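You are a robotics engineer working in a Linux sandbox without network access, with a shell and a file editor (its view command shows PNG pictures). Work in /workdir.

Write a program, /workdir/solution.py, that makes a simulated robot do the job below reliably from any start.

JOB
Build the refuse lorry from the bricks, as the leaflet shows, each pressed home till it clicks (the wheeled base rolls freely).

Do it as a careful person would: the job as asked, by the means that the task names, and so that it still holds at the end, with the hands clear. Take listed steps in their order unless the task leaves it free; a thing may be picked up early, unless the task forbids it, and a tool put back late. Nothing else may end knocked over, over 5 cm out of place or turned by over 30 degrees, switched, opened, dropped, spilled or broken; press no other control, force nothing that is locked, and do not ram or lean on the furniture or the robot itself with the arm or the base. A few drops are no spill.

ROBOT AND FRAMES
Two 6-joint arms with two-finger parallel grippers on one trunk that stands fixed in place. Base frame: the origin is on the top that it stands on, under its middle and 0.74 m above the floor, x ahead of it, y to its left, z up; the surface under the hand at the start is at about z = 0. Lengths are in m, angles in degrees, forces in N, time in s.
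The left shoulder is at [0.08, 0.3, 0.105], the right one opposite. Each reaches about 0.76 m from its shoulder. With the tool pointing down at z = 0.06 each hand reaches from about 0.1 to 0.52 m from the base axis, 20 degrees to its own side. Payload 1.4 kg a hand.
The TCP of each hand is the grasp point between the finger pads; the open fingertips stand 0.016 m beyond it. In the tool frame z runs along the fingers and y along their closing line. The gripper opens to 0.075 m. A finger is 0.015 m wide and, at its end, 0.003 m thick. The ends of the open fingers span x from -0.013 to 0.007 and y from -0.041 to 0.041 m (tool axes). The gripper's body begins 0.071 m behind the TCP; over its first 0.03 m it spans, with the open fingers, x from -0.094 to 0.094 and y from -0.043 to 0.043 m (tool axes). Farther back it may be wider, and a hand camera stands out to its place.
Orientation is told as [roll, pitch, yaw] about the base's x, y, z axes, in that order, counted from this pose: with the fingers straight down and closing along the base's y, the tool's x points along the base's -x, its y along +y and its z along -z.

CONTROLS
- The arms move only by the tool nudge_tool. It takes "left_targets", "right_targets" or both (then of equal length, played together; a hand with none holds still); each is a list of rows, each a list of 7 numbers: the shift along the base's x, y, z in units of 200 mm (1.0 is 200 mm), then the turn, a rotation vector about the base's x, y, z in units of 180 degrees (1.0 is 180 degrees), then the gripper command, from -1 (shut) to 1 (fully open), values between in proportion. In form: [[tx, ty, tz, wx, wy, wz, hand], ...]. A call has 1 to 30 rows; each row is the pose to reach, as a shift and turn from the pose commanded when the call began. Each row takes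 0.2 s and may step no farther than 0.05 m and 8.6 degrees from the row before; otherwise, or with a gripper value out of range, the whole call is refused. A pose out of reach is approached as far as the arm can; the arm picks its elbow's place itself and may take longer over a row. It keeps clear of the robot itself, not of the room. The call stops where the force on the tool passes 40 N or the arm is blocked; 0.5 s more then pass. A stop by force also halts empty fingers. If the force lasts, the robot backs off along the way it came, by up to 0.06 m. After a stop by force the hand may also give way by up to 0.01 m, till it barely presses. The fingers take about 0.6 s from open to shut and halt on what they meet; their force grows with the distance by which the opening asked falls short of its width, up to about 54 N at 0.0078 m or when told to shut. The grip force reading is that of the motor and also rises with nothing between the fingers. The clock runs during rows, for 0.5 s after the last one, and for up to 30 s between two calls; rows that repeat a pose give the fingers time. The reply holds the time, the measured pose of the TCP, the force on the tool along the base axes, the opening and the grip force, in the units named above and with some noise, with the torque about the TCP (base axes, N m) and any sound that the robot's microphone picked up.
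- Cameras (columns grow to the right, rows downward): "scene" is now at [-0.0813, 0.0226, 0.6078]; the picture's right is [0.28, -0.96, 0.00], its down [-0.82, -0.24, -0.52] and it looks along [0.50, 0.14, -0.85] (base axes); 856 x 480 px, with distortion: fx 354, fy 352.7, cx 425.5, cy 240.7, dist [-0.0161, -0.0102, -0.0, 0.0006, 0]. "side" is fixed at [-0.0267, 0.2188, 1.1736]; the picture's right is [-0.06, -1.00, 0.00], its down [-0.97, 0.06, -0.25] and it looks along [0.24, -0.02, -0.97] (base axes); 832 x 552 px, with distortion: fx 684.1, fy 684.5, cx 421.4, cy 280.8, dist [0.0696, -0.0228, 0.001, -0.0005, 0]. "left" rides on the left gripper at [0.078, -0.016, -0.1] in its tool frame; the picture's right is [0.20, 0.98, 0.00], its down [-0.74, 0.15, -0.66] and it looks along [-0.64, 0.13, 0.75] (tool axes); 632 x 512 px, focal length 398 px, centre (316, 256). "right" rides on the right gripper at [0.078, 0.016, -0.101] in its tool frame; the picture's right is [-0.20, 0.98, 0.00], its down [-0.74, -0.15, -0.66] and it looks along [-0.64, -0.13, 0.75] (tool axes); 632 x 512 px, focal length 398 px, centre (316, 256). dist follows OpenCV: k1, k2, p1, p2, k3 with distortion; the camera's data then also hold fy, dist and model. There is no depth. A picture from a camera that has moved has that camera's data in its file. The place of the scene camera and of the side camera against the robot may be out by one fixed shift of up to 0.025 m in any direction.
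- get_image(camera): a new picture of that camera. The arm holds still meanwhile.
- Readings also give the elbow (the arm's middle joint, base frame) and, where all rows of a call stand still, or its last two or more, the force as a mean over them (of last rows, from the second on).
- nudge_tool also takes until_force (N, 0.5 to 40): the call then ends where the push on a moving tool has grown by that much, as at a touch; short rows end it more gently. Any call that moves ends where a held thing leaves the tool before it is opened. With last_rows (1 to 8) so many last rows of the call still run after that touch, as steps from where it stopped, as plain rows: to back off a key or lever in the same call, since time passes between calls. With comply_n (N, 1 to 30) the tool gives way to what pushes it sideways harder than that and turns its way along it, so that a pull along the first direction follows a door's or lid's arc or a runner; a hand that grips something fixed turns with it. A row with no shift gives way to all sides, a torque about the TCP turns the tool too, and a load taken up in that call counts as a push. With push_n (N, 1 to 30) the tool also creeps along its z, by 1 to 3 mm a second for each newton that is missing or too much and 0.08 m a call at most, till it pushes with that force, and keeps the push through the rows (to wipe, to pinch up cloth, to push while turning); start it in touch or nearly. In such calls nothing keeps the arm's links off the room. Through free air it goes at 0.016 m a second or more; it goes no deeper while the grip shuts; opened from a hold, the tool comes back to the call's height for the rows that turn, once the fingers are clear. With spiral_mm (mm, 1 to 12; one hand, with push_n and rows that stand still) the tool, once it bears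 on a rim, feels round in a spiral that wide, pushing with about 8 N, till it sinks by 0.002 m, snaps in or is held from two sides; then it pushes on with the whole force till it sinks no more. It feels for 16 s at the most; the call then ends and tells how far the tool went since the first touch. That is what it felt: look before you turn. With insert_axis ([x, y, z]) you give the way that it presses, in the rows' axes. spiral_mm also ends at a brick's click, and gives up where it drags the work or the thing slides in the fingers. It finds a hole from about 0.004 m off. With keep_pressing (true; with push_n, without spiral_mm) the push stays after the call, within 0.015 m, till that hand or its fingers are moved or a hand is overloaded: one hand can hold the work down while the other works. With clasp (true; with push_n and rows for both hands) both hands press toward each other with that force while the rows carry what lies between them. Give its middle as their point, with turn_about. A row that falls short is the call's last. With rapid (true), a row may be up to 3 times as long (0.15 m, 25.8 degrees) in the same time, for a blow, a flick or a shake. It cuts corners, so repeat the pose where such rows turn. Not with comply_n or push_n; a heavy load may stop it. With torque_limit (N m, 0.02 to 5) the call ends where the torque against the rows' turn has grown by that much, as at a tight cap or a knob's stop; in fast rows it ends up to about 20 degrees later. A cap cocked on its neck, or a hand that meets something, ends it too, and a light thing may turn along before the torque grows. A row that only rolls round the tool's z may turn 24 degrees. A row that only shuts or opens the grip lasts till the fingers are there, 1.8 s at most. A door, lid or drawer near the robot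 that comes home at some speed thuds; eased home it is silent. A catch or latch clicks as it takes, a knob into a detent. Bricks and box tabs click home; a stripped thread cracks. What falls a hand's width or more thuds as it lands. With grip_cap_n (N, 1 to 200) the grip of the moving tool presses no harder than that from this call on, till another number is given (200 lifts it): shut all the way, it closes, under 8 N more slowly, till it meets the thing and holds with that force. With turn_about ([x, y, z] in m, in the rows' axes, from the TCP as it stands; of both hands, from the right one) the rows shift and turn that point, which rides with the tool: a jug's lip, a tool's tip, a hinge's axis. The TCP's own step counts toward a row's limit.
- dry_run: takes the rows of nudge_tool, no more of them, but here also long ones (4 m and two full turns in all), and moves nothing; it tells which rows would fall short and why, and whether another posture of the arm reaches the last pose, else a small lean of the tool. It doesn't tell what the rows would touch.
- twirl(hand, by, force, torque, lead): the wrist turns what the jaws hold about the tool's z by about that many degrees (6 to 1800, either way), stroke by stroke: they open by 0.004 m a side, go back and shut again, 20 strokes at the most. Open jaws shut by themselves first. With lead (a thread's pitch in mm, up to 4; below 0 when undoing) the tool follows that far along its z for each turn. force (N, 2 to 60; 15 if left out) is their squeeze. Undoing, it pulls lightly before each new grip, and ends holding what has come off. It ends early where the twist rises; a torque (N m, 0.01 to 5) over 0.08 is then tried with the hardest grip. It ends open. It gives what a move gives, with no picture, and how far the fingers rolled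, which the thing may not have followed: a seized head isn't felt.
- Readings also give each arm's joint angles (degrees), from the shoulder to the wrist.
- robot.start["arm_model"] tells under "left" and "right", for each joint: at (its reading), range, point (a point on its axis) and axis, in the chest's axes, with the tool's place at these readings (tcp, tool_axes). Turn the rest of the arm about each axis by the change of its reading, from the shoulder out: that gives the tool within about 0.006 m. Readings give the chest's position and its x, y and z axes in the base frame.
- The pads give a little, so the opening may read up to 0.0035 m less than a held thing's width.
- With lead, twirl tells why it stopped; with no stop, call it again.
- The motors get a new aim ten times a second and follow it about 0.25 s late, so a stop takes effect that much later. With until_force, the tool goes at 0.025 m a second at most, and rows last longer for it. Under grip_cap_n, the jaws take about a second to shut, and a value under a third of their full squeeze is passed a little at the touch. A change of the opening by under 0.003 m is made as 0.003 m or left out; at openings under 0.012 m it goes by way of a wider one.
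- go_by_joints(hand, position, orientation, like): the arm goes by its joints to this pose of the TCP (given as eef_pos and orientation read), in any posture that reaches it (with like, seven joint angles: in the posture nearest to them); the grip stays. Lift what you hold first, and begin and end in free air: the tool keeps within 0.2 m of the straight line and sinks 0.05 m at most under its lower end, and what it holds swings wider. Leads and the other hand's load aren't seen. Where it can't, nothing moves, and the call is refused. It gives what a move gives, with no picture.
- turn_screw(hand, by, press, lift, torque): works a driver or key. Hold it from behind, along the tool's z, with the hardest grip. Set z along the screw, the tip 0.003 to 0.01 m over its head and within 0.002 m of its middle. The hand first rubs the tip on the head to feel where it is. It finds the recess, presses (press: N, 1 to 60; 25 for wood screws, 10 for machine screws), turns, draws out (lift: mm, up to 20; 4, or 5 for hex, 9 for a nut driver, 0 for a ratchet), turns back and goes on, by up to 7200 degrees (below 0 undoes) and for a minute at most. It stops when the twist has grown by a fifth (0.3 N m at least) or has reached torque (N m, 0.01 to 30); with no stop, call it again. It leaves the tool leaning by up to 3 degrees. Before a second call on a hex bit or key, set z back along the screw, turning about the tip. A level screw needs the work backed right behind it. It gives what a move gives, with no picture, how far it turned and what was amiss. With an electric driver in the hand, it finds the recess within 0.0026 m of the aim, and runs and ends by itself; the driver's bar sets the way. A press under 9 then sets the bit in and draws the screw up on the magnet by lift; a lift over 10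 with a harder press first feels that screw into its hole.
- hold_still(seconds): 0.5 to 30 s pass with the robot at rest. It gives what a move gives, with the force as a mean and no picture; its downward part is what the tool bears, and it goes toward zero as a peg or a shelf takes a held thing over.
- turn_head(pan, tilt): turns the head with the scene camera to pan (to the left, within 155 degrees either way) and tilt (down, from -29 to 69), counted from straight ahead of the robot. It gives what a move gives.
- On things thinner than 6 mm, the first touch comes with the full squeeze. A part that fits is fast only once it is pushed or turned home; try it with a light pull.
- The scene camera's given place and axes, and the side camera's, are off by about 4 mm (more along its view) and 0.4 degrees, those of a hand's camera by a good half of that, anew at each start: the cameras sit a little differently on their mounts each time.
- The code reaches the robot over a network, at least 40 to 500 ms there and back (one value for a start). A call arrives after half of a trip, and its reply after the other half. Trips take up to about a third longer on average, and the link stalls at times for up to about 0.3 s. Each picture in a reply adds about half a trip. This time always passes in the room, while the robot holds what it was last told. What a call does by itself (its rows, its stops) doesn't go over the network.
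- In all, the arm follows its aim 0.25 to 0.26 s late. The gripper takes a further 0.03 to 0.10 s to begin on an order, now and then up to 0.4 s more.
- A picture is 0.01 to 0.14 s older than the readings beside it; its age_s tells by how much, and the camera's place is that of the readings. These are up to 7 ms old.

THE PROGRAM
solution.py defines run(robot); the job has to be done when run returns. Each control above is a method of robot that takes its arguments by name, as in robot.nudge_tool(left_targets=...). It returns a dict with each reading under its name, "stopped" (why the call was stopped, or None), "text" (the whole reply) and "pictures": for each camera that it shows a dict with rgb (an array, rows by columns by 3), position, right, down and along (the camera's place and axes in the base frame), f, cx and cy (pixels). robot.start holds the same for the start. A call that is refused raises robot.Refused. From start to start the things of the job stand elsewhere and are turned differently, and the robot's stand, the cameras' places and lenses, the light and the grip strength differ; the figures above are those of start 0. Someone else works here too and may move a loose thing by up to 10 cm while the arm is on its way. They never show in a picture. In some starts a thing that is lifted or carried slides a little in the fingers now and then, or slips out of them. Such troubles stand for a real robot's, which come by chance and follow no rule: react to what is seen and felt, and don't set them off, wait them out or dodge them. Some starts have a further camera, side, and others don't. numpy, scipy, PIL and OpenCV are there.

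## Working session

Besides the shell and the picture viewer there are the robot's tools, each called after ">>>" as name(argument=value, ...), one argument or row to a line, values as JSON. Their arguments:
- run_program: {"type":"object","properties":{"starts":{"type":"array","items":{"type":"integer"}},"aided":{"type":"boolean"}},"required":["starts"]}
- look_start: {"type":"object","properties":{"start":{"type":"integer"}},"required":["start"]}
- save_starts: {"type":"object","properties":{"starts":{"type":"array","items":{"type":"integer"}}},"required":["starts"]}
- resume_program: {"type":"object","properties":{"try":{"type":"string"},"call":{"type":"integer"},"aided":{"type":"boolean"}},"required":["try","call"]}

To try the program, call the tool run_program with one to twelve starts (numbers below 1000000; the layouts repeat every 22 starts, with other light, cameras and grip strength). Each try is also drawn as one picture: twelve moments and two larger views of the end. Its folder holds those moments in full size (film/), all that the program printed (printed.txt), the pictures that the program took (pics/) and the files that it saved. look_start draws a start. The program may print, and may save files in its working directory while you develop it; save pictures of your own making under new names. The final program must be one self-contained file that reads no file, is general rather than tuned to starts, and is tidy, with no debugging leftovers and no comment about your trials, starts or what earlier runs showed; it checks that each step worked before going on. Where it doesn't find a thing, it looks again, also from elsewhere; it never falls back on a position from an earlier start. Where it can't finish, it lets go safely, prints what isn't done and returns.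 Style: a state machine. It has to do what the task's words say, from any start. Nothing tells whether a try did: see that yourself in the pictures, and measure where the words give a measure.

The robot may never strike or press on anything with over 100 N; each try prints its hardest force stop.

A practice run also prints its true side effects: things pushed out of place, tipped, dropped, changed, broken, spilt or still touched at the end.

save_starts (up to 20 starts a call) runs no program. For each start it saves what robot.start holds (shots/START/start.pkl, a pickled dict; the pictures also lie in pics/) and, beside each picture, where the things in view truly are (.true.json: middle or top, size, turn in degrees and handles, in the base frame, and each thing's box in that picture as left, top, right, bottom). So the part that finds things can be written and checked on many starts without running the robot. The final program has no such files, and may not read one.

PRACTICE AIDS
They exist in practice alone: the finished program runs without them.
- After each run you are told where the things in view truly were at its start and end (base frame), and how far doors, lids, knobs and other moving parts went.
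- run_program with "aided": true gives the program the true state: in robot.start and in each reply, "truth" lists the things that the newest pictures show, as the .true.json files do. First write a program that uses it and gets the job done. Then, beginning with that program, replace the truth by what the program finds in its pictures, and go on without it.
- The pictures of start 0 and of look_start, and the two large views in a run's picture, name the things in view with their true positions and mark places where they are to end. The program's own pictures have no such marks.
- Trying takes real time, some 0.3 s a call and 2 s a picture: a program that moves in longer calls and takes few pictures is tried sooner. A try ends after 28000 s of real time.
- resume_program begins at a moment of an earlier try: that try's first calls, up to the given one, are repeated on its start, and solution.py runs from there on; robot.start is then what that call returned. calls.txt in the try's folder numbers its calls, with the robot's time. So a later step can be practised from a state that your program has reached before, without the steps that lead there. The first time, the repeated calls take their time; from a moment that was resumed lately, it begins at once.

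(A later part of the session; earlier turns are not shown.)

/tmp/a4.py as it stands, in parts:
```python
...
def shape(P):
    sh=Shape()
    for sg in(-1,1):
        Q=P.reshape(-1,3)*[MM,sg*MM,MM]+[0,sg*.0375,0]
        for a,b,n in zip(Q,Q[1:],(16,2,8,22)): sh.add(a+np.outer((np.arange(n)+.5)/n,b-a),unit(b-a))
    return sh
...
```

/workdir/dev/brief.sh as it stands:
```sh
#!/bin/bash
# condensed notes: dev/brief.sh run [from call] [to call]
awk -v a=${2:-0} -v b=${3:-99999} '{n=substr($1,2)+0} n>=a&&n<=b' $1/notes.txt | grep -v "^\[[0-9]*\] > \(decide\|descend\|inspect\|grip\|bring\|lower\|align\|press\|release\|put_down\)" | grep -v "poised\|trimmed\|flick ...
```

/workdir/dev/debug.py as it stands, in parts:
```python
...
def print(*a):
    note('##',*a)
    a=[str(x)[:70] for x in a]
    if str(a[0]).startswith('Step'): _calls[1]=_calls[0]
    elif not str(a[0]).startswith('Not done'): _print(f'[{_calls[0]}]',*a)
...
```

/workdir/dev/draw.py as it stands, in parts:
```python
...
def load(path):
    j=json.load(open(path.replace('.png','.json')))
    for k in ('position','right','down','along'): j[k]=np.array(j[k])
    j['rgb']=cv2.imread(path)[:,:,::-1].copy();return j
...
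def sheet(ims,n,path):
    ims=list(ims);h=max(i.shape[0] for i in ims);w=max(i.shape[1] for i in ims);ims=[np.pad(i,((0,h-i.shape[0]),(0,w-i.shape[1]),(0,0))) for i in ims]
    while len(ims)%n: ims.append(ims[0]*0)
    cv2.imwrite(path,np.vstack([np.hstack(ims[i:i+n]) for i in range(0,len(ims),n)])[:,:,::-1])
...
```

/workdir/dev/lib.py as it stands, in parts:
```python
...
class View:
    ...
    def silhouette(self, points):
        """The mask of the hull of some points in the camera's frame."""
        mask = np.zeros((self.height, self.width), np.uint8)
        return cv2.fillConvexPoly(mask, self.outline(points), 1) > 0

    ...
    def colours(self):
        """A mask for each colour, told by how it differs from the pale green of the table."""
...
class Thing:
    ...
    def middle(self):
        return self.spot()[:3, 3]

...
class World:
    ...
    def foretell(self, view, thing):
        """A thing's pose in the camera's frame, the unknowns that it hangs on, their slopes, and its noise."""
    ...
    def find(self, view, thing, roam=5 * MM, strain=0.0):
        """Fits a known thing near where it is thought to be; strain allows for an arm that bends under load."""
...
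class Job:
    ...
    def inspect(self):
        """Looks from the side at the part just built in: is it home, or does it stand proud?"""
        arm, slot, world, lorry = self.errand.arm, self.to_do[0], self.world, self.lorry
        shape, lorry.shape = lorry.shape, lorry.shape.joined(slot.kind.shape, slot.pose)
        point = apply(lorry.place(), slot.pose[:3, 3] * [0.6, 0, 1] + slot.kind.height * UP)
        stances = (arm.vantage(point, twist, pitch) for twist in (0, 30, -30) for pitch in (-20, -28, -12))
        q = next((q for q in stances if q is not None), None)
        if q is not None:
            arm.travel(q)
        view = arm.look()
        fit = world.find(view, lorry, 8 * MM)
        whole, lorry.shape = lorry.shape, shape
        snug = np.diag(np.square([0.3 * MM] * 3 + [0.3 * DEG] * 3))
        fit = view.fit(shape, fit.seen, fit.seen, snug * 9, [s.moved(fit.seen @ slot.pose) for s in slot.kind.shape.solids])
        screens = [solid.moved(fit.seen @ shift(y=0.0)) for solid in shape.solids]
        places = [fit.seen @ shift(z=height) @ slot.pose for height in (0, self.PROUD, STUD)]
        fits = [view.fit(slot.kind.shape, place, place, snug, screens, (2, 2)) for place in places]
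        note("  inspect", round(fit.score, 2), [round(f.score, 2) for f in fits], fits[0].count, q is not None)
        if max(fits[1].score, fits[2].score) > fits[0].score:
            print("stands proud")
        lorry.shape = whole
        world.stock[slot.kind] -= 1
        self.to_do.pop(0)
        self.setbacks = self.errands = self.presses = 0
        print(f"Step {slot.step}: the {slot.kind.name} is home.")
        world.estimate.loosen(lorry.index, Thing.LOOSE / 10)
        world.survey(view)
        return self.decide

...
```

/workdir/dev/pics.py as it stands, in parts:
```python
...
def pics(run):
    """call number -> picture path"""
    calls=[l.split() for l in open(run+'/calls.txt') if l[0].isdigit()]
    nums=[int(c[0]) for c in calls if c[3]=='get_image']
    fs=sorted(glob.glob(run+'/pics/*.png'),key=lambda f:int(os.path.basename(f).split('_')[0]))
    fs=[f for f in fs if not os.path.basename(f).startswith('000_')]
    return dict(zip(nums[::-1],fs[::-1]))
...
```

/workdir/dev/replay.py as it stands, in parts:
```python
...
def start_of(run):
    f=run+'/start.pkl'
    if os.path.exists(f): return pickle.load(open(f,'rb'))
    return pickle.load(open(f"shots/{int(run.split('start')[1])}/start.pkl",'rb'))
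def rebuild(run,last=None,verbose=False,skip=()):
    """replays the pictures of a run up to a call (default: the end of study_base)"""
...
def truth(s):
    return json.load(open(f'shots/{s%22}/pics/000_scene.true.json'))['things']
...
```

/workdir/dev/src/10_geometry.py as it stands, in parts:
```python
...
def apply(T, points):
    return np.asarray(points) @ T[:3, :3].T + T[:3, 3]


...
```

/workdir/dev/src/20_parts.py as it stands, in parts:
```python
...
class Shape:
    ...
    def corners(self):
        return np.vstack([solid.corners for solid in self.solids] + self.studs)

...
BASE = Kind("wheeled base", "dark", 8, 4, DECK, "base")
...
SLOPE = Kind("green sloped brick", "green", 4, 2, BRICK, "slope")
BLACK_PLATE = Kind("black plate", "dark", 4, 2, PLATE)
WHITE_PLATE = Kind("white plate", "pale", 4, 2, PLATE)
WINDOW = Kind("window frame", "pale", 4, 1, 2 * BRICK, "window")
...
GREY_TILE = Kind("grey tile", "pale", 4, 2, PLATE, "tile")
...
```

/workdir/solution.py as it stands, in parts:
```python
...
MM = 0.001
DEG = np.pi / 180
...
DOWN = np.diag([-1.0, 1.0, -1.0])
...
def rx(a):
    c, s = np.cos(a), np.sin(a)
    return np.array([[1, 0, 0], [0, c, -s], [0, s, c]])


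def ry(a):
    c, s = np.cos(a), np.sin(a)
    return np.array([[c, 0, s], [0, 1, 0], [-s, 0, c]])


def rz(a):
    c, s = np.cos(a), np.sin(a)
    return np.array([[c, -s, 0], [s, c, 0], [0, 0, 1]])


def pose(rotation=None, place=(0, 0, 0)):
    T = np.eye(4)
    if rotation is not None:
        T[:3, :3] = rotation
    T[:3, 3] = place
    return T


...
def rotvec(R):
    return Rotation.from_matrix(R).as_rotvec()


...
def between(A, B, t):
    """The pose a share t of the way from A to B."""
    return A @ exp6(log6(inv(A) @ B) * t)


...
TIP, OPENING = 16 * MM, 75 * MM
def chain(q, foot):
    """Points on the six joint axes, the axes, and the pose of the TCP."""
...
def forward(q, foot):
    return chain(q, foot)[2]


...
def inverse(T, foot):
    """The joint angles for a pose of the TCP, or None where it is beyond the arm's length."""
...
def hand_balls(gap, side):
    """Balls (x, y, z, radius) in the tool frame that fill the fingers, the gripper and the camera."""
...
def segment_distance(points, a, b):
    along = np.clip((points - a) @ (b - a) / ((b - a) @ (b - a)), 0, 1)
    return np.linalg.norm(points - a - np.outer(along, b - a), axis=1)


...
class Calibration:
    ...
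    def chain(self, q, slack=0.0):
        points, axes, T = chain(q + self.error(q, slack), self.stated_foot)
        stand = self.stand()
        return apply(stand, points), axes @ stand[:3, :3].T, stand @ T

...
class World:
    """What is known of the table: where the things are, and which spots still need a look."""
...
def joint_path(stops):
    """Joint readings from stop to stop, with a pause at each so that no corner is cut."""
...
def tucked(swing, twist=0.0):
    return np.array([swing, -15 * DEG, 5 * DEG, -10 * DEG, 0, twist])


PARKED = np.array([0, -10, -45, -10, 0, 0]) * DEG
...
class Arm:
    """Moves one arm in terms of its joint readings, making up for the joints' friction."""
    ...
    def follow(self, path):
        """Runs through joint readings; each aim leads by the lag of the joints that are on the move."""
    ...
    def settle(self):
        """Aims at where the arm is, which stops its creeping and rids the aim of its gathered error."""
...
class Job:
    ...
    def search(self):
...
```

View /workdir/dev/t.png

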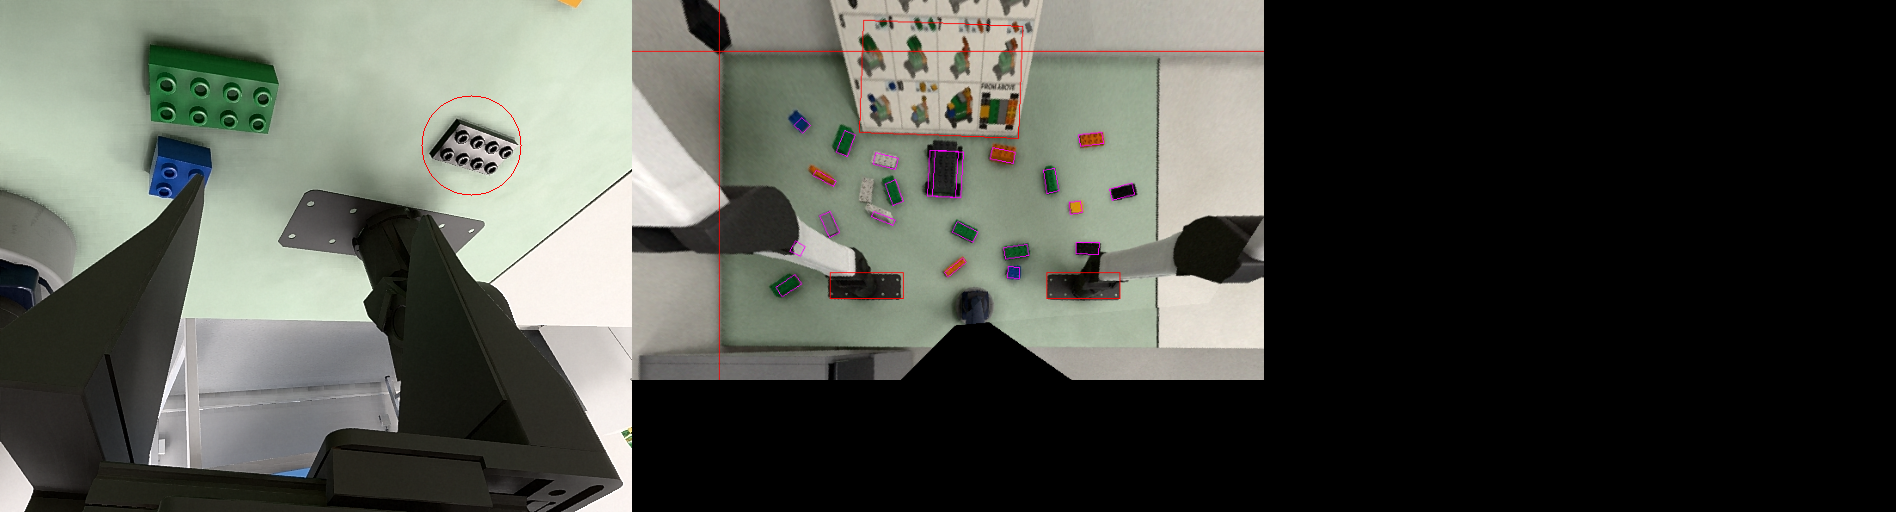

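```bash
cd /workdir && cat > dev/exp_shade.py <<'E'
import sys;sys.path.insert(0,'dev')
from replay import *
np.set_printoptions(precision=2,suppress=True,linewidth=200)
rows=[]
for run in sorted(glob.glob('runs/028_*')):
    s=int(run.split('start')[1])
    w,L,R,views=rebuild(run,85 if s==10 else None)
    for n,v in views.items():
        red,green,blue=cv2.split(np.log(cv2.GaussianBlur(v.smooth,(0,0),0.8)-17));light=(red+green+blue)/3
        light=light-np.median(light[v.colours['table']])
        for t in truth(s):
            if not any(k in t['name'] for k in ('black','white','grey two','base')): continue
            kind=BASE if 'base' in t['name'] else WINDOW if 'window' in t['name'] else GREY_TILE if 'tile' in t['name'] else BLACK_PLATE if 'black' in t['name'] else WHITE_PLATE
            x=min(w.things,key=lambda x:np.linalg.norm(x.middle()[:2]-t['centre'][:2]))
            if np.linalg.norm(x.middle()[:2]-t['centre'][:2])>0.03: continue
            seen=w.foretell(v,x)[0]
            if seen[2,3]<0.05 or np.linalg.norm(seen[:3,3])>0.4: continue
            f=w.find(v,x)
            if f.score<0.6 or f.share<0.75: continue
            m=v.silhouette(apply(f.seen,x.shape.corners()))&v.unscreened
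            if m.sum()<200: continue
            rows.append((kind.name,s,n,*np.percentile(light[m],[3,10,25,50])))
pickle.dump(rows,open('dev/shade.pkl','wb'))
for k in set(r[0] for r in rows):
    A=np.array([r[3:] for r in rows if r[0]==k]);print(k,len(A),'min',A.min(0),'max',A.max(0))
for r in sorted([r for r in rows if r[0]=='black plate'],key=lambda r:-r[4])[:6]: print(r[:3],np.array(r[3:]))
for r in sorted([r for r in rows if r[0]=='white plate'],key=lambda r:r[4])[:4]: print(r[:3],np.array(r[3:]))
E
python3 dev/exp_shade.py; grep '!!' runs/028_start10/notes.txt | cut -c1-400
```

```text
white plate 36 min [-1.09 -0.78 -0.43 -0.22] max [-0.15 -0.01  0.14  0.24]
black plate 40 min [-2.97 -2.72 -2.62 -2.53] max [-2.05 -1.68 -1.09 -0.54]
wheeled base 46 min [-2.94 -2.62 -2.1  -1.63] max [-2.07 -1.69 -1.02 -0.77]
grey tile 19 min [-1.29 -1.16 -0.66 -0.36] max [-0.33 -0.15 -0.08 -0.06]
window frame 19 min [-0.93 -0.58 -0.38 -0.18] max [-0.17  0.    0.12  0.26]
('black plate', 2, 60) [-2.05 -1.68 -1.29 -0.88]
('black plate', 9, 28) [-2.27 -1.84 -1.57 -1.28]
('black plate', 10, 74) [-2.41 -1.88 -1.09 -0.54]
('black plate', 6, 61) [-2.2  -1.88 -1.28 -0.69]
('black plate', 6, 19) [-2.32 -1.95 -1.67 -1.52]
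('black plate', 2, 23) [-2.46 -2.13 -1.77 -1.58]
('white plate', 12, 12) [-0.9  -0.78 -0.35  0.06]
('white plate', 2, 51) [-1.09 -0.74 -0.32 -0.04]
('white plate', 6, 16) [-0.86 -0.71 -0.33 -0.07]
('white plate', 9, 14) [-0.83 -0.69 -0.41 -0.14]
[80] !! nudge_tool ['t: 199.6', "right hand out of reach, approached as far as the arm can: row 26 (row 26: the arm would meet the robot's body; short by 0.004 m and 1.0 degrees)", "right joints allow a turn about the tool's z of: [0.0, -80.0]"]
```

```bash
cd /workdir && cat > dev/exp_blue.py <<'E'
import sys;sys.path.insert(0,'dev')
from replay import *
run='runs/028_start4';P=pics(run)
ims=[(255*(cv2.imread(P[n])[:,:,::-1]/255.)**0.7).astype(np.uint8) for n in sorted(P) if n in(698,699,701,725,806,809,812)]
sheet(ims,3,'dev/t2.png')
E
python3 dev/exp_blue.py
```

```text
(no output)
```

View /workdir/dev/t2.png

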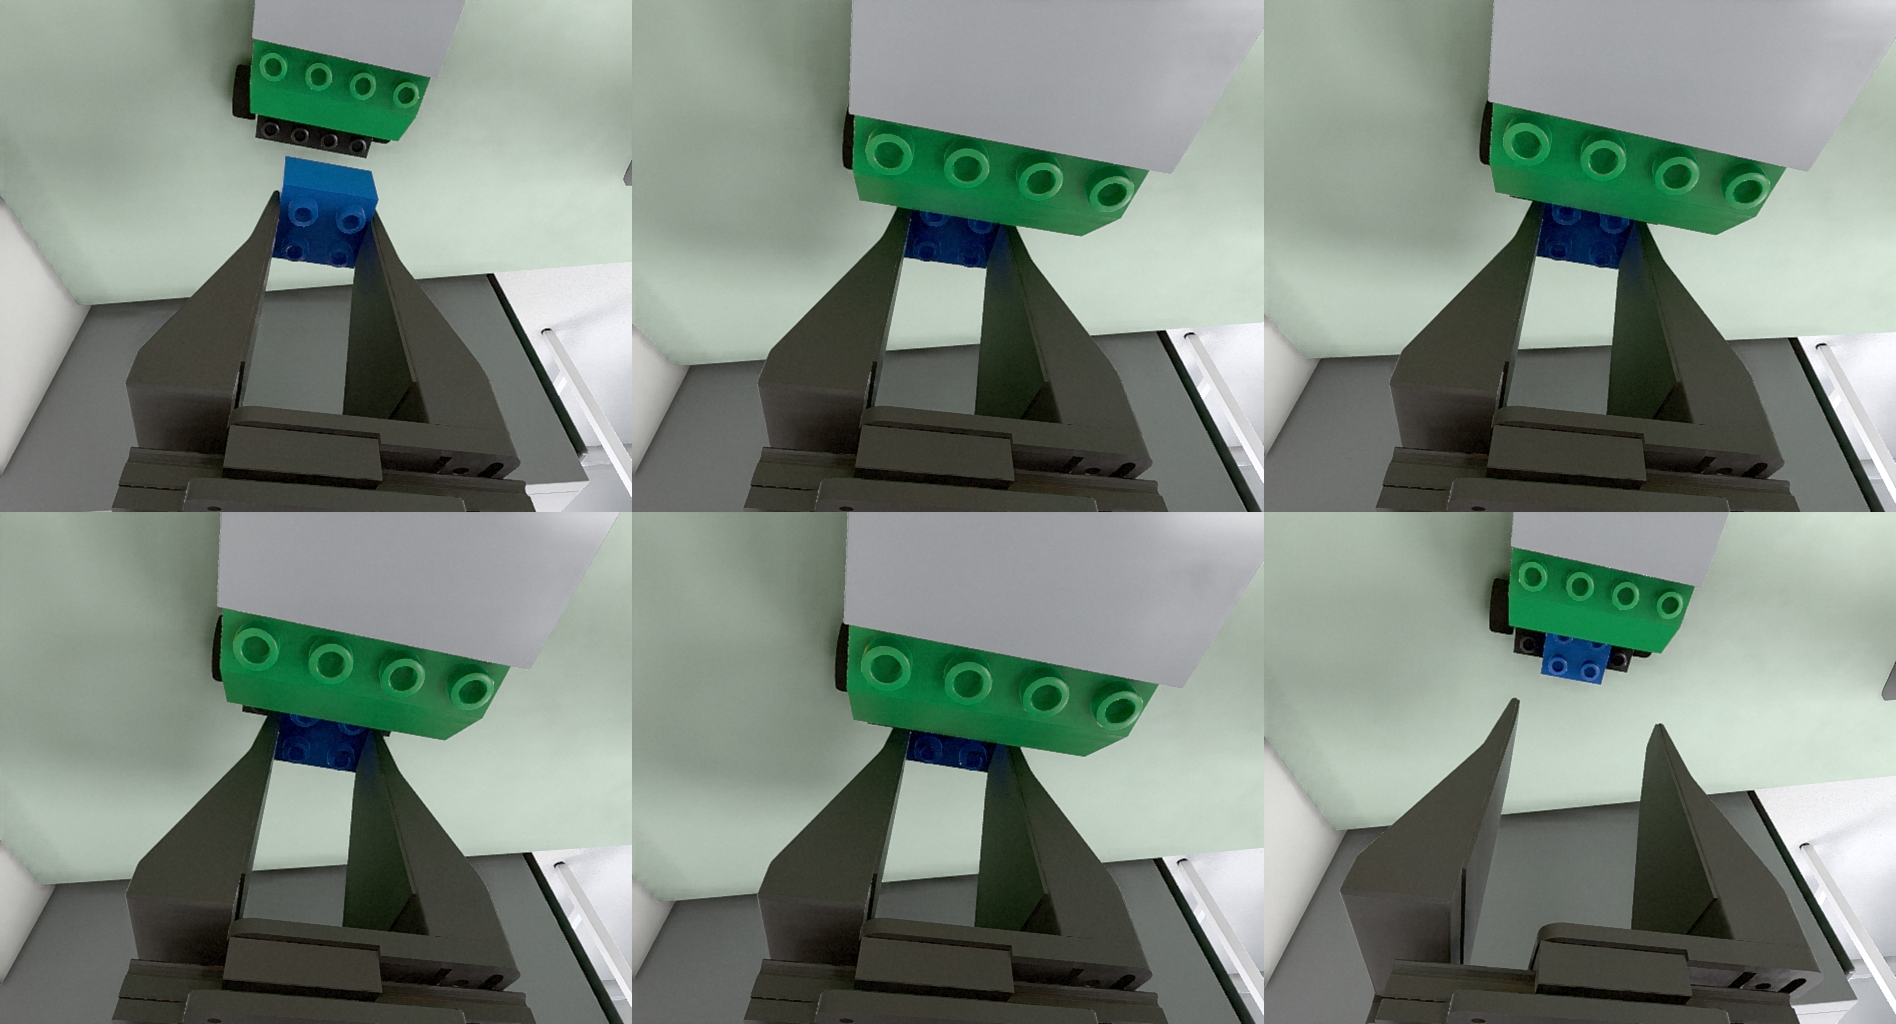

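```bash
cd /workdir && ls dev dev/*/ | head -120; grep -l dry_run dev/*.py runs/*/calls.txt | head -20; for d in runs/0[01]*; do echo -n "$d:$(ls $d | grep -v 'film\|pics\|calls\|printed' | tr '\n' ,) "; done
```

```text
dev:
brief.sh
build.py
debug.py
draw.py
exp1.py
exp2.py
exp3.py
exp_blue.py
exp_collect.py
exp_links.py
exp_shade.py
exp_stock.py
exph.py
lib.py
m0.png
m1.png
m2.png
m3.png
old
pics.py
replay.py
shade.pkl
src
sweep.pkl
t.png
t2.png
util.py
views.pkl

dev/old/:
10_geometry.py
20_parts.py
30_vision.py
40_kinematics.py
50_arm.py
kin0.py
vis0.py

dev/src/:
10_geometry.py
20_parts.py
30_vision.py
40_kinematics.py
44_room.py
46_world.py
50_arm.py
60_search.py
70_plans.py
80_job.py
dev/debug.py
dev/exp3.py
dev/exp_collect.py
dev/lib.py
runs/003_start1/calls.txt
runs/021_start9/calls.txt
runs/023_start9/calls.txt
runs/024_start1/calls.txt
runs/024_start12/calls.txt
runs/026_start9/calls.txt
runs/027_start0/calls.txt
runs/027_start12/calls.txt
runs/027_start9/calls.txt
runs/028_start10/calls.txt
runs/028_start12/calls.txt
runs/028_start2/calls.txt
runs/028_start4/calls.txt
runs/028_start5/calls.txt
runs/028_start6/calls.txt
runs/028_start7/calls.txt
runs/003_start1:solution.py, runs/004_start1:solution.py, runs/005_start0:log.pkl,solution.py, runs/006_start0:solution.py, runs/006_start3:log.pkl,solution.py, runs/006_start8:solution.py, runs/007_start3:log.pkl,solution.py, runs/008_start9:solution.py, runs/009_start9:solution.py, runs/010_start9:log.pkl,solution.py, runs/011_start9:log.pkl,solution.py, runs/012_start9:log.pkl,solution.py, runs/013_start9:solution.py, runs/014_start9:solution.py, runs/015_start9:solution.py, runs/016_start9:solution.py, runs/017_start9:solution.py, runs/018_start9:solution.py, runs/019_start9:solution.py, 
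```

```bash
cd /workdir && cat dev/exp3.py dev/build.py dev/exp_collect.py; head -c 1500 runs/021_start9/printed.txt
```

```text
import re
def run(robot):
    arm=Arm(robot,'left');rng=np.random.default_rng(0);log=[]
    byj(arm,inverse(pose(DOWN,[0.33,0.3,0.12]),arm.foot));O=forward(arm.aim,arm.foot);shown=0
    def dry(Ts,tag):
        nonlocal shown
        rows=[[float(x) for x in np.r_[(T[:3,3]-O[:3,3])/0.2,rotvec(T[:3,:3]@O[:3,:3].T)/np.pi,1]] for T in Ts]
        try: t=robot.dry_run(left_targets=rows)['text']
        except robot.Refused as e: t='REFUSED '+str(e)
        log.append((tag,Ts,t))
        if shown<2: print(t[:600]);shown+=1
    for k in range(130):
        az=rng.uniform(-40,60)*DEG;tw=rng.uniform(-110,110)*DEG;p=rng.uniform(-15,40)*DEG*(k%3>0);z=rng.choice([0.02,0.03,0.06,0.1,0.13])
        R=rz(az)@ry(p)@rz(tw)@DOWN
        dry([pose(R,np.r_[arm.foot[:2]+r*np.array([np.cos(az),np.sin(az)]),z]) for r in np.arange(0.26,0.02,-0.008)[:30]],'in')
    for k in range(50):
        r=rng.uniform(0.2,0.42);tw=rng.uniform(-110,110)*DEG;z=rng.choice([0.02,0.06,0.1])
        dry([pose(rz(az)@rz(tw)@DOWN,np.r_[arm.foot[:2]+r*np.array([np.cos(az),np.sin(az)]),z]) for az in np.arange(-55,-130,-2.5)*DEG],'swing')
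    for k in range(10):
        r=rng.uniform(0.15,0.25)
        dry([pose(rz(az)@DOWN,np.r_[arm.foot[:2]+r*np.array([np.cos(az),np.sin(az)]),0.1]) for az in np.arange(20,140,4)*DEG],'back')
    for p in (0,-30,-50):
        dry([pose(ry(p*DEG)@DOWN,[0.4,0.3,z]) for z in np.arange(0.06,-0.06,-0.004)],'down')
    pickle.dump(log,open('log.pkl','wb'))
import sys,glob,os
here=os.path.dirname(os.path.abspath(__file__))
upto=int(os.environ.get('UPTO',99))
files=[f for f in sorted(glob.glob(here+'/src/[0-9][0-9]_*.py')) if int(os.path.basename(f)[:2])<=upto]
text=''.join(open(f).read() for f in files)
open(here+'/lib.py','w').write(text)
text=text.rstrip('\n')+'\n'+''.join('\n\n'+open(f).read() for f in sys.argv[1:])
open(os.environ.get('OUT',here+'/../solution.py'),'w').write(text)
def ok(arm,q):
    q0=arm.aim;n=min(28,int(np.abs(q-q0).max()/(5*DEG))+2);O=forward(q0,arm.foot);rows=[]
    for i in range(n):
        T=forward(q0+(q-q0)*(i+1)/n,arm.foot)
        rows.append([float(v) for v in np.r_[(T[:3,3]-O[:3,3])/0.2,rotvec(T[:3,:3]@O[:3,:3].T)/np.pi,1]])
    return 'every row is in reach' in arm.robot.dry_run(**{arm.side+'_targets':rows})['text']
def run(robot):
    L,R=Arm(robot,'left'),Arm(robot,'right');log=[]
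    def orbit(arm,name,c,views,d=0.07):
        for tw,p,r in views:
            T=gaze(arm,np.r_[c,0.015],tw,p,r,d)
            if arm.solve(T) is None: continue
            if np.hypot(*(T[:3,3]-arm.foot)[:2])<0.17 or not ok(arm,arm.solve(T)): print('skip',name,tw,p,r);continue
            try: goto(arm,T)
            except Trouble: print('trouble',name,tw,p,r);pickle.dump(log,open('log.pkl','wb'));arm.aim=arm.q.copy()
            pic=robot.get_image(camera=arm.side)['pictures'][arm.side];log.append((name,arm.side,c,pic))
    A=[(0,-8,0),(-60,-8,-10),(60,-8,10),(-100,-5,0),(100,-5,0),(0,-30,0)];B=[(0,-8,0),(-45,-15,0),(45,-15,0),(0,-30,0)]
    orbit(L,'base',(0.329,0.262),A+[(0,-45,0),(-30,-45,0)],0.10)
    orbit(L,'orange',(0.42,0.158),B);orbit(L,'grey',(0.45,0.345),B)
    orbit(L,'green',(0.318,0.416),A)
    orbit(L,'slim',(0.232,0.286),[(-100,-5,0),(100,-5,0),(80,-5,0)],0.09)
    orbit(L,'window',(0.213,0.362),[(100,-5,0),(112,-5,-15),(90,-5,-20),(-100,-5,0),(-112,-5,15),(-90,-5,20)],0.085)
    orbit(L,'white',(0.218,0.646),B);orbit(L,'beacon',(0.276,0.74),[(0,-30,0),(30,-30,0),(-30,-30,0),(0,-15,0)],0.09)
    goto(L,pose(DOWN,[0.25,0.3,0.13]))
    orbit(R,'slope',(0.265,-0.027),A);orbit(R,'blue',(0.355,-0.04),A);orbit(R,'orangeplate',(0.26,-0.213),A);orbit(R,'yellowtile',(0.14,0.09),B);orbit(R,'black',(0.47,-0.139),B)
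    pickle.dump(log,open('log.pkl','wb'))
left hand would fall short: row 20, 21, 22, 23, 24, 25, 26, 27, 28, 29, 30 (row 20: the arm would meet the robot's body; short by 0.009 m and 0.0 degrees; no clear posture reaches the last pose from here)
left hand would fall short: row 19, 20, 21, 22, 23, 24, 25, 26, 27, 28, 29, 30 (row 19: the arm would meet the robot's body; short by 0.011 m and 0.0 degrees; no clear posture reaches the last pose from here)
```

```bash
cd /workdir && cp solution.py dev/solution_028.py && cat > dev/exp_self.py <<'E'
import pickle,re
def note(*a): pass
def run(robot):
    w=World();L,R=Arm(robot,'left',w),Arm(robot,'right',w);L.other,R.other=R,L
    rng=np.random.default_rng(0);log=[]
    R.follow(joint_path([R.q,tucked(R.q[0]),PARKED]))
    L.follow(joint_path([L.q,inverse(pose(DOWN,[0.33,0.3,0.12]),L.foot)]));L.settle();arm=L
    O=forward(arm.aim,arm.foot)
    def dry(Ts,tag,grip):
        rows=[[float(x) for x in np.r_[(T[:3,3]-O[:3,3])/0.2,rotvec(T[:3,:3]@O[:3,:3].T)/np.pi,grip]] for T in Ts]
        try: t=robot.dry_run(left_targets=rows)['text']
        except robot.Refused as e: t='REFUSED '+str(e)
        log.append((tag,Ts,t,grip))
    for k in range(260):
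        az=rng.uniform(-30,60)*DEG;tw=rng.uniform(-112,112)*DEG;p=rng.uniform(-15,45)*DEG*(k%3>0);z=rng.choice([0.018,0.03,0.06,0.09,0.13]);ro=rng.uniform(-25,25)*DEG*(k%2)
        Rm=rz(az)@ry(p)@rx(ro)@rz(tw)@DOWN
        dry([pose(Rm,np.r_[arm.foot[:2]+r*np.array([np.cos(az),np.sin(az)]),z]) for r in np.arange(0.25,0.02,-0.008)[:30]],'in',rng.choice([1,1,0]))
    for k in range(140):
        r=rng.uniform(0.2,0.5);tw=rng.uniform(-110,110)*DEG;z=rng.choice([0.018,0.04,0.08]);p=rng.uniform(-40,20)*DEG*(k%2)
        dry([pose(rz(az)@ry(p)@rz(tw)@DOWN,np.r_[arm.foot[:2]+r*np.array([np.cos(az),np.sin(az)]),z]) for az in np.arange(-58,-130,-1.6)[:30]*DEG],'swing',1)
    pickle.dump(log,open('log.pkl','wb'))
E
UPTO=50 python3 dev/build.py dev/exp_self.py
```

```text
(no output)
```

>>> run_program(
  starts=[9],
)

```text
start 9: the program ran to its end; ended at 48 s after 403 calls; force stops 0; side effects: none; picture: runs/029_start9/film.png
truly, at the start (base frame, m): dark grey wheeled base middle [0.329, 0.262, 0.018], turned 81.0 degrees; green two-by-four brick middle [0.318, 0.416, 0.012], turned -102.0 degrees; green two-by-four brick middle [0.42, -0.027, 0.012], turned -99.0 degrees; black two-by-four building plate middle [0.47, -0.139, 0.005], turned -14.0 degrees; black two-by-four building plate middle [0.12, -0.053, 0.005], turned 154.0 degrees; orange two-by-four brick middle [0.42, 0.158, 0.012], turned -5.0 degrees; white two-by-four building plate middle [0.218, 0.646, 0.005], turned -152.0 degrees; white two-by-four building plate middle [0.445, 0.546, 0.005], turned -179.0 degrees; green two-by-four brick middle [0.369, 0.681, 0.012], turned 104.0 degrees; green two-by-four brick middle [0.24, 0.519, 0.012], turned -40.0 degrees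; green two-by-four sloped brick middle [0.265, -0.027, 0.012], turned -60.0 degrees; green two-by-four brick middle [0.413, 0.091, 0.012], turned 43.0 degrees; orange one-by-four brick middle [0.425, 0.469, 0.012], turned -150.0 degrees; orange one-by-four brick middle [0.232, 0.286, 0.012], turned 129.0 degrees; white one-by-four window frame middle [0.213, 0.362, 0.021], turned -43.0 degrees; grey two-by-four building tile middle [0.45, 0.345, 0.003], turned -138.0 degrees
truly, at the end (base frame, m): dark grey wheeled base middle [0.329, 0.262, 0.018], turned 81.0 degrees; green two-by-four brick middle [0.318, 0.416, 0.012], turned -102.0 degrees; green two-by-four brick middle [0.42, -0.027, 0.012], turned -99.0 degrees; black two-by-four building plate middle [0.47, -0.139, 0.005], turned -14.0 degrees; black two-by-four building plate middle [0.12, -0.053, 0.005], turned 154.0 degrees; orange two-by-four brick middle [0.42, 0.158, 0.012], turned -5.0 degrees; white two-by-four building plate middle [0.218, 0.646, 0.005], turned -152.0 degrees; white two-by-four building plate middle [0.445, 0.546, 0.005], turned -179.0 degrees; green two-by-four brick middle [0.369, 0.681, 0.012], turned 104.0 degrees; green two-by-four brick middle [0.24, 0.519, 0.012], turned -40.0 degrees; green two-by-four sloped brick middle [0.265, -0.027, 0.012], turned -60.0 degrees; green two-by-four brick middle [0.413, 0.091, 0.012], turned 43.0 degrees; orange one-by-four brick middle [0.425, 0.469, 0.012], turned -150.0 degrees; orange one-by-four brick middle [0.232, 0.286, 0.012], turned 129.0 degrees; white one-by-four window frame middle [0.213, 0.362, 0.021], turned -43.0 degrees; grey two-by-four building tile middle [0.45, 0.345, 0.003], turned -138.0 degrees
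```

```bash
cd /workdir && cp dev/solution_028.py solution.py && cat > dev/exp_self_fit.py <<'E'
import sys;sys.path.insert(0,'dev')
from replay import *
from scipy.optimize import least_squares
np.set_printoptions(precision=1,suppress=True,linewidth=200)
log=pickle.load(open('runs/029_start9/log.pkl','rb'));S=start_of('runs/029_start9')
foot=np.r_[S['arm_model']['left']['point'][0][:2],S['chest position'][2]]
D={'in':[],'swing':[]};why=Counter()
for tag,Ts,t,grip in log:
    m=re.search(r'\(row (\d+): ([^;]*);',t)
    why[tag,m[2] if m else t[:30]]+=1
    if not m or 'body' not in m[2] or int(m[1])<2: continue
    k=int(m[1])-1;sh=re.search(r'short by ([\d.]+) m and ([\d.]+)',t)
    step=np.linalg.norm((Ts[k]-Ts[k-1])[:3,3]);f=np.clip(1-float(sh[1])/step,-0.5,1)
    T=between(Ts[k-1],Ts[k],f);q=inverse(T,foot)
    if q is not None: D[tag].append((q,grip))
print(why)
pickle.dump((D,foot),open('dev/self.pkl','wb'))
for tag in D:
  rows=[]
  for q,grip in D[tag]:
    pts,ax,T=chain(q,foot);b=hand_balls(OPENING*(grip+1)/2,'left');h=np.c_[apply(T,b[:,:3]),b[:,3]]
    if tag=='in':
        d=[segment_distance(h[:,:3],a,b_)-h[:,3] for a,b_ in((pts[0]*[1,1,0],pts[0]),(pts[1],pts[2]))]
        j=int(d[1].min()<d[0].min());i=d[j].argmin()
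        rows.append((j,d[j].min()/MM,*b[i]/MM,h[i,2]/MM,grip))
    else:
        d=np.linalg.norm(h[:,:2],axis=1)-h[:,3];i=d.argmin();rows.append((0,d[i]/MM,*b[i]/MM,h[i,2]/MM,grip))
  A=np.array(rows)
  for key in sorted({(int(r[0]),int(r[2]),int(r[4])) for r in A}):
    B=A[(A[:,0]==key[0])&(A[:,2].astype(int)==key[1])&(A[:,4].astype(int)==key[2])]
    print(tag,key,len(B),np.percentile(B[:,1],[0,25,50,75,100]),'z',np.percentile(B[:,6],[0,100]))
E
python3 dev/exp_self_fit.py
```

```text
Counter({('in', "the arm would meet the robot's body"): 181, ('swing', "the arm would meet the robot's body"): 101, ('in', 'joint 4 at its end (1 is at the shoulder)'): 79, ('swing', 'joint 4 at its end (1 is at the shoulder)'): 19, ('swing', 'every row is in reach'): 9, ('swing', 'joint 6 at its end (1 is at the shoulder)'): 7, ('swing', 'the arm would meet the other arm'): 4})
in (0, 5, 14) 3 [44.  46.9 49.7 52.3 54.9] z [17.2 40.3]
in (1, -47, -56) 5 [46.4 48.7 49.4 52.4 63.6] z [ 78.3 143.2]
in (1, -43, -75) 2 [66.5 73.9 81.3 88.7 96.1] z [ 93.  104.6]
in (1, -40, -37) 1 [48.5 48.5 48.5 48.5 48.5] z [131.4 131.4]
in (1, -27, -56) 14 [44.2 48.6 53.2 58.9 73.8] z [ 60.7 147.4]
in (1, -27, -37) 2 [49.  49.  49.1 49.1 49.1] z [127. 127.]
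in (1, -19, -21) 1 [50.3 50.3 50.3 50.3 50.3] z [113.2 113.2]
in (1, -14, -75) 8 [64.2 65.7 67.9 75.1 95.6] z [ 79.9 105.8]
in (1, -14, -37) 1 [47.9 47.9 47.9 47.9 47.9] z [127.7 127.7]
in (1, -14, -10) 1 [49.7 49.7 49.7 49.7 49.7] z [108.4 108.4]
in (1, -7, -56) 37 [47.6 50.9 54.5 64.6 85.4] z [ 63.9 137.9]
in (1, -5, 7) 1 [50.8 50.8 50.8 50.8 50.8] z [119.7 119.7]
in (1, -2, -37) 4 [48.3 48.4 56.8 65.5 66.8] z [102.4 125.5]
in (1, 1, -21) 7 [48.3 49.5 49.9 50.5 51.3] z [ 96.4 116.7]
in (1, 3, -10) 1 [51.4 51.4 51.4 51.4 51.4] z [86. 86.]
in (1, 4, -1) 1 [48.5 48.5 48.5 48.5 48.5] z [98.9 98.9]
in (1, 4, 7) 4 [49.4 50.1 50.6 54.9 67.3] z [ 90.8 118. ]
in (1, 5, 14) 6 [48.8 49.5 55.1 63.5 66.2] z [114.8 116. ]
in (1, 80, -103) 82 [21.6 32.1 38.8 42.1 57.2] z [102.6 242.1]
swing (0, -72, -75) 14 [ 0.2 13.1 20.1 44.3 54.6] z [ 79.5 161.2]
swing (0, -68, -56) 15 [ 6.4 30.  37.3 41.1 51.3] z [ 56.8 136. ]
swing (0, -47, -56) 3 [ 7.9  9.6 11.3 20.6 29.8] z [ 96.  142.3]
swing (0, -44, -185) 4 [25.2 48.6 58.5 62.1 66.5] z [164.7 189.2]
swing (0, -27, -56) 2 [33.7 35.8 37.8 39.9 41.9] z [74. 96.]
swing (0, -23, -10) 1 [30.4 30.4 30.4 30.4 30.4] z [117.2 117.2]
swing (0, -7, -56) 30 [ 15.1  31.   44.4  86.4 157. ] z [ 64.5 136.1]
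swing (0, 5, 14) 1 [54.6 54.6 54.6 54.6 54.6] z [40.8 40.8]
swing (0, 80, -103) 31 [-13.2   6.1  23.8  36.1 167.6] z [ 81.5 183. ]
```

```bash
cd /workdir && python3 - <<'E'
import sys;sys.path.insert(0,'dev')
from replay import *
np.set_printoptions(precision=2,suppress=True,linewidth=200)
for s in range(22):
    T=truth(s);S=pickle.load(open(f'shots/{s}/start.pkl','rb'))
    C=np.array([t['centre'][:2] for t in T if 'brick' in t['name'] or 'plate' in t['name'] or 'tile' in t['name'] or 'window' in t['name']]);b=[t for t in T if 'base' in t['name']][0]
    feet=np.array([S['arm_model'][k]['point'][0][:2] for k in('left','right')])
    r=np.linalg.norm(C[:,None]-feet,axis=2).min(1);d=np.linalg.norm(C[:,None]-C,axis=2)+np.eye(len(C))
    other=[(t['name'],np.round(t['centre'],2).tolist()) for t in T if t['centre'][2]>0.03]
    print(s,len(C),'base',np.array(b['centre'][:2]),'x',C[:,0].min().round(2),C[:,0].max().round(2),'y-yb',(C[:,1].min()-b['centre'][1]).round(2),(C[:,1].max()-b['centre'][1]).round(2),'rb',np.linalg.norm(C-b['centre'][:2],axis=1).max().round(2),'foot',r.min().round(2),r.max().round(2),'pole',np.linalg.norm(C,axis=1).min().round(2),'pair',d.min().round(3),other)
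print(feet)
E
```

```text
0 15 base [0.35 0.19] x 0.07 0.5 y-yb -0.43 0.55 rb 0.57 foot 0.13 0.6 pole 0.15 pair 0.085 []
1 15 base [0.31 0.2 ] x 0.13 0.66 y-yb -0.47 0.49 rb 0.57 foot 0.14 0.7 pole 0.14 pair 0.083 []
2 15 base [0.4  0.29] x 0.06 0.6 y-yb -0.53 0.47 rb 0.54 foot 0.21 0.6 pole 0.11 pair 0.083 []
3 15 base [0.34 0.22] x 0.1 0.54 y-yb -0.36 0.45 rb 0.48 foot 0.12 0.51 pole 0.17 pair 0.08 []
4 15 base [0.41 0.27] x 0.08 0.59 y-yb -0.47 0.47 rb 0.5 foot 0.17 0.59 pole 0.09 pair 0.085 []
5 15 base [0.41 0.24] x 0.09 0.52 y-yb -0.33 0.54 rb 0.54 foot 0.16 0.58 pole 0.18 pair 0.089 []
6 15 base [0.32 0.17] x 0.12 0.35 y-yb -0.41 0.53 rb 0.54 foot 0.11 0.45 pole 0.18 pair 0.087 []
7 15 base [0.33 0.23] x 0.14 0.58 y-yb -0.38 0.52 rb 0.53 foot 0.14 0.58 pole 0.19 pair 0.084 []
8 15 base [0.31 0.18] x 0.1 0.59 y-yb -0.42 0.51 rb 0.51 foot 0.14 0.56 pole 0.21 pair 0.091 []
9 15 base [0.33 0.26] x 0.12 0.47 y-yb -0.4 0.42 rb 0.43 foot 0.17 0.49 pole 0.13 pair 0.067 []
10 15 base [0.37 0.08] x 0.06 0.45 y-yb -0.49 0.43 rb 0.53 foot 0.1 0.42 pole 0.12 pair 0.071 []
11 15 base [0.36 0.23] x 0.13 0.61 y-yb -0.35 0.45 rb 0.48 foot 0.14 0.61 pole 0.17 pair 0.086 []
12 15 base [ 0.31 -0.14] x 0.08 0.52 y-yb -0.35 0.51 rb 0.52 foot 0.17 0.47 pole 0.14 pair 0.081 []
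13 15 base [0.33 0.24] x 0.09 0.59 y-yb -0.47 0.38 rb 0.47 foot 0.15 0.62 pole 0.14 pair 0.089 []
14 15 base [0.37 0.27] x 0.14 0.6 y-yb -0.48 0.49 rb 0.51 foot 0.09 0.6 pole 0.24 pair 0.076 []
15 15 base [ 0.29 -0.09] x 0.11 0.61 y-yb -0.37 0.47 rb 0.48 foot 0.12 0.56 pole 0.11 pair 0.084 []
16 15 base [0.34 0.24] x 0.06 0.62 y-yb -0.47 0.52 rb 0.53 foot 0.11 0.66 pole 0.1 pair 0.095 []
17 15 base [0.38 0.22] x 0.09 0.6 y-yb -0.4 0.46 rb 0.47 foot 0.12 0.62 pole 0.18 pair 0.077 []
18 15 base [0.26 0.11] x -0.02 0.5 y-yb -0.39 0.39 rb 0.45 foot 0.12 0.46 pole 0.12 pair 0.075 []
19 15 base [ 0.32 -0.02] x 0.07 0.54 y-yb -0.48 0.33 rb 0.5 foot 0.09 0.48 pole 0.13 pair 0.08 []
20 15 base [0.4  0.31] x 0.11 0.49 y-yb -0.56 0.38 rb 0.56 foot 0.11 0.58 pole 0.11 pair 0.109 []
21 15 base [0.41 0.22] x 0.21 0.63 y-yb -0.4 0.51 rb 0.52 foot 0.2 0.66 pole 0.24 pair 0.081 []
[[ 0.06  0.3 ]
 [ 0.06 -0.3 ]]
```

```bash
cd /workdir && cat runs/028_*/notes.txt | grep -A1 "  inspect" | grep -v "^--" | paste - - | sed 's/\[[0-9]*\] //g; s/## Step [0-9]*: the//; s/is home.//' | awk '{gsub(/[\[\],]/,""); k=$8" "$9" "$10; d=$3-($4>$5?$4:$5); if(!(k in m)||d<m[k]){m[k]=d;l[k]=$0}} END{for(k in l)print l[k]}'; dev/brief.sh runs/028_start12 835 960 | cut -c1-130; grep -c "came along" runs/028_*/notes.txt | tr '\n' ' '; cat runs/028_*/notes.txt | grep hard | awk '{gsub(/[\[\]]/," "); if($5>1.6) print}' | cut -c1-120
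```

```text
  inspect 0.75 0.7 0.32 0.26 142 True	 yellow round brick 
  inspect 0.75 0.81 0.34 0.29 269 True	 white plate 
  inspect 0.82 0.8 0.39 0.32 179 True	 window frame 
  inspect 0.79 0.71 0.54 0.36 137 True	 grey tile 
  inspect 0.74 0.78 0.31 0.28 272 True	 black plate 
  inspect 0.82 0.86 0.31 0.26 271 True	 orange plate 
  inspect 0.71 0.67 0.35 0.37 169 True	 blue 2x2 brick 
  inspect 0.85 0.86 0.44 0.39 280 True	 green 2x4 brick 
  inspect 0.85 0.74 0.51 0.43 291 True	 green sloped brick 
  inspect 0.75 0.8 0.46 0.27 327 True	 orange 2x4 brick 
  inspect 0.78 0.87 0.46 0.44 166 True	 orange 1x4 brick 
  inspect 0.72 0.62 0.5 0.51 71 True	 yellow tile 
[840] down [ 0.2  0.3 -0.2 -0.4  0.5  0.2] [-0.4  0.1  0.6]
[843] held 0.0307 0.75 [ 1.   0.1 -0.9  0.8 -0.1  0.2]
   (3 aligns) [853]   align [-0.06 -0.24 -0.15] h 1.2 [ 0.  -0.7] (0.57, 0.7, 0.48)
[856]   hard [-0.5 -1.5  2.6  0.4 -0.3  0.3] [-0.2 -1.5 30.4] [-0.3 -0.4  4.5] (0.6, 0.66, 0.47)
   (5 aligns) [868]   align [ 0.26 -0.16 -0.11] h 3.9 [-0.1 -2.2] (0.61, 0.73, 0.57)
[871]   hard [-1.5 -0.1  2.3  1.2 -0.6  0.3] [-0.2 -0.3 30.7] [ 0.3 -0.6  3.7] (0.58, 0.69, 0.49)
   (10 aligns) [893]   align [ 0.43 -0.61 -0.1 ] h 1.9 [-1.6 -2.9] (0.61, 0.72, 0.52)
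[894] > start_over 53
   (5 aligns) [909]   align [ 0.06 -0.3  -0.16] h 2.3 [ 0.1 -0.5] (0.59, 0.72, 0.56)
[912]   hard [-0.6 -1.4  2.7 -0.  -0.3  0.3] [-0.4 -1.7 32.6] [0.2 0.4 4.4] (0.57, 0.69, 0.47)
[915] > start_over 54
[916] ## start_over: the blue 2x2 brick will not go home
[916] > recover 54
[922] put [ 1.7 -1.5  0.5 -0.1  0.3  0. ] [ 0.  -0.5  4.5]
[925] > reach 54 right blue 2x2 brick [  0.16  -0.   -18.54] tilt 0 w 0.032 to None
[931] down [ 0.1 -2.2  0.4  0.3 -0.  -0.3] [-0.2 -0.2  0.2]
[934] held 0.0304 0.72 [ 0.1 -0.8 -0.2  0.7  0.  -0.4]
   (6 aligns) [951]   align [0.24 0.05 0.04] h 2.5 [-0.9  0.3] (0.6, 0.69, 0.49)
[954]   hard [-0.2 -0.4 -1.8 -0.  -0.4 -0. ] [ 0.  -1.6 29.5] [-0.6 -0.1  5.6] (0.61, 0.67, 0.45)
[958]   inspect 0.71 [0.67, 0.35, 0.37] 169 True
[958] ## Step 9: the blue 2x2 brick is home.
[958] > reach 56 right yellow tile [ 0.39 -0.27 -9.08] tilt 0 w 0.032 to None
runs/028_start10/notes.txt:0 runs/028_start12/notes.txt:0 runs/028_start2/notes.txt:0 runs/028_start4/notes.txt:0 runs/028_start5/notes.txt:0 runs/028_start6/notes.txt:0 runs/028_start7/notes.txt:0 runs/028_start9/notes.txt:0  856    hard  -0.5 -1.5  2.6  0.4 -0.3  0.3   -0.2 -1.5 30.4   -0.3 -0.4  4.5  (0.6, 0.66, 0.47)
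 871    hard  -1.5 -0.1  2.3  1.2 -0.6  0.3   -0.2 -0.3 30.7    0.3 -0.6  3.7  (0.58, 0.69, 0.49)
 912    hard  -0.6 -1.4  2.7 -0.  -0.3  0.3   -0.4 -1.7 32.6   0.2 0.4 4.4  (0.57, 0.69, 0.47)
 918    hard   0.5 -0.8  4.  -1.4 -0.6  0.4   -0.3 -2.  31.2   0.1 0.3 4.5  (0.78, 0.91, 0.38)
```

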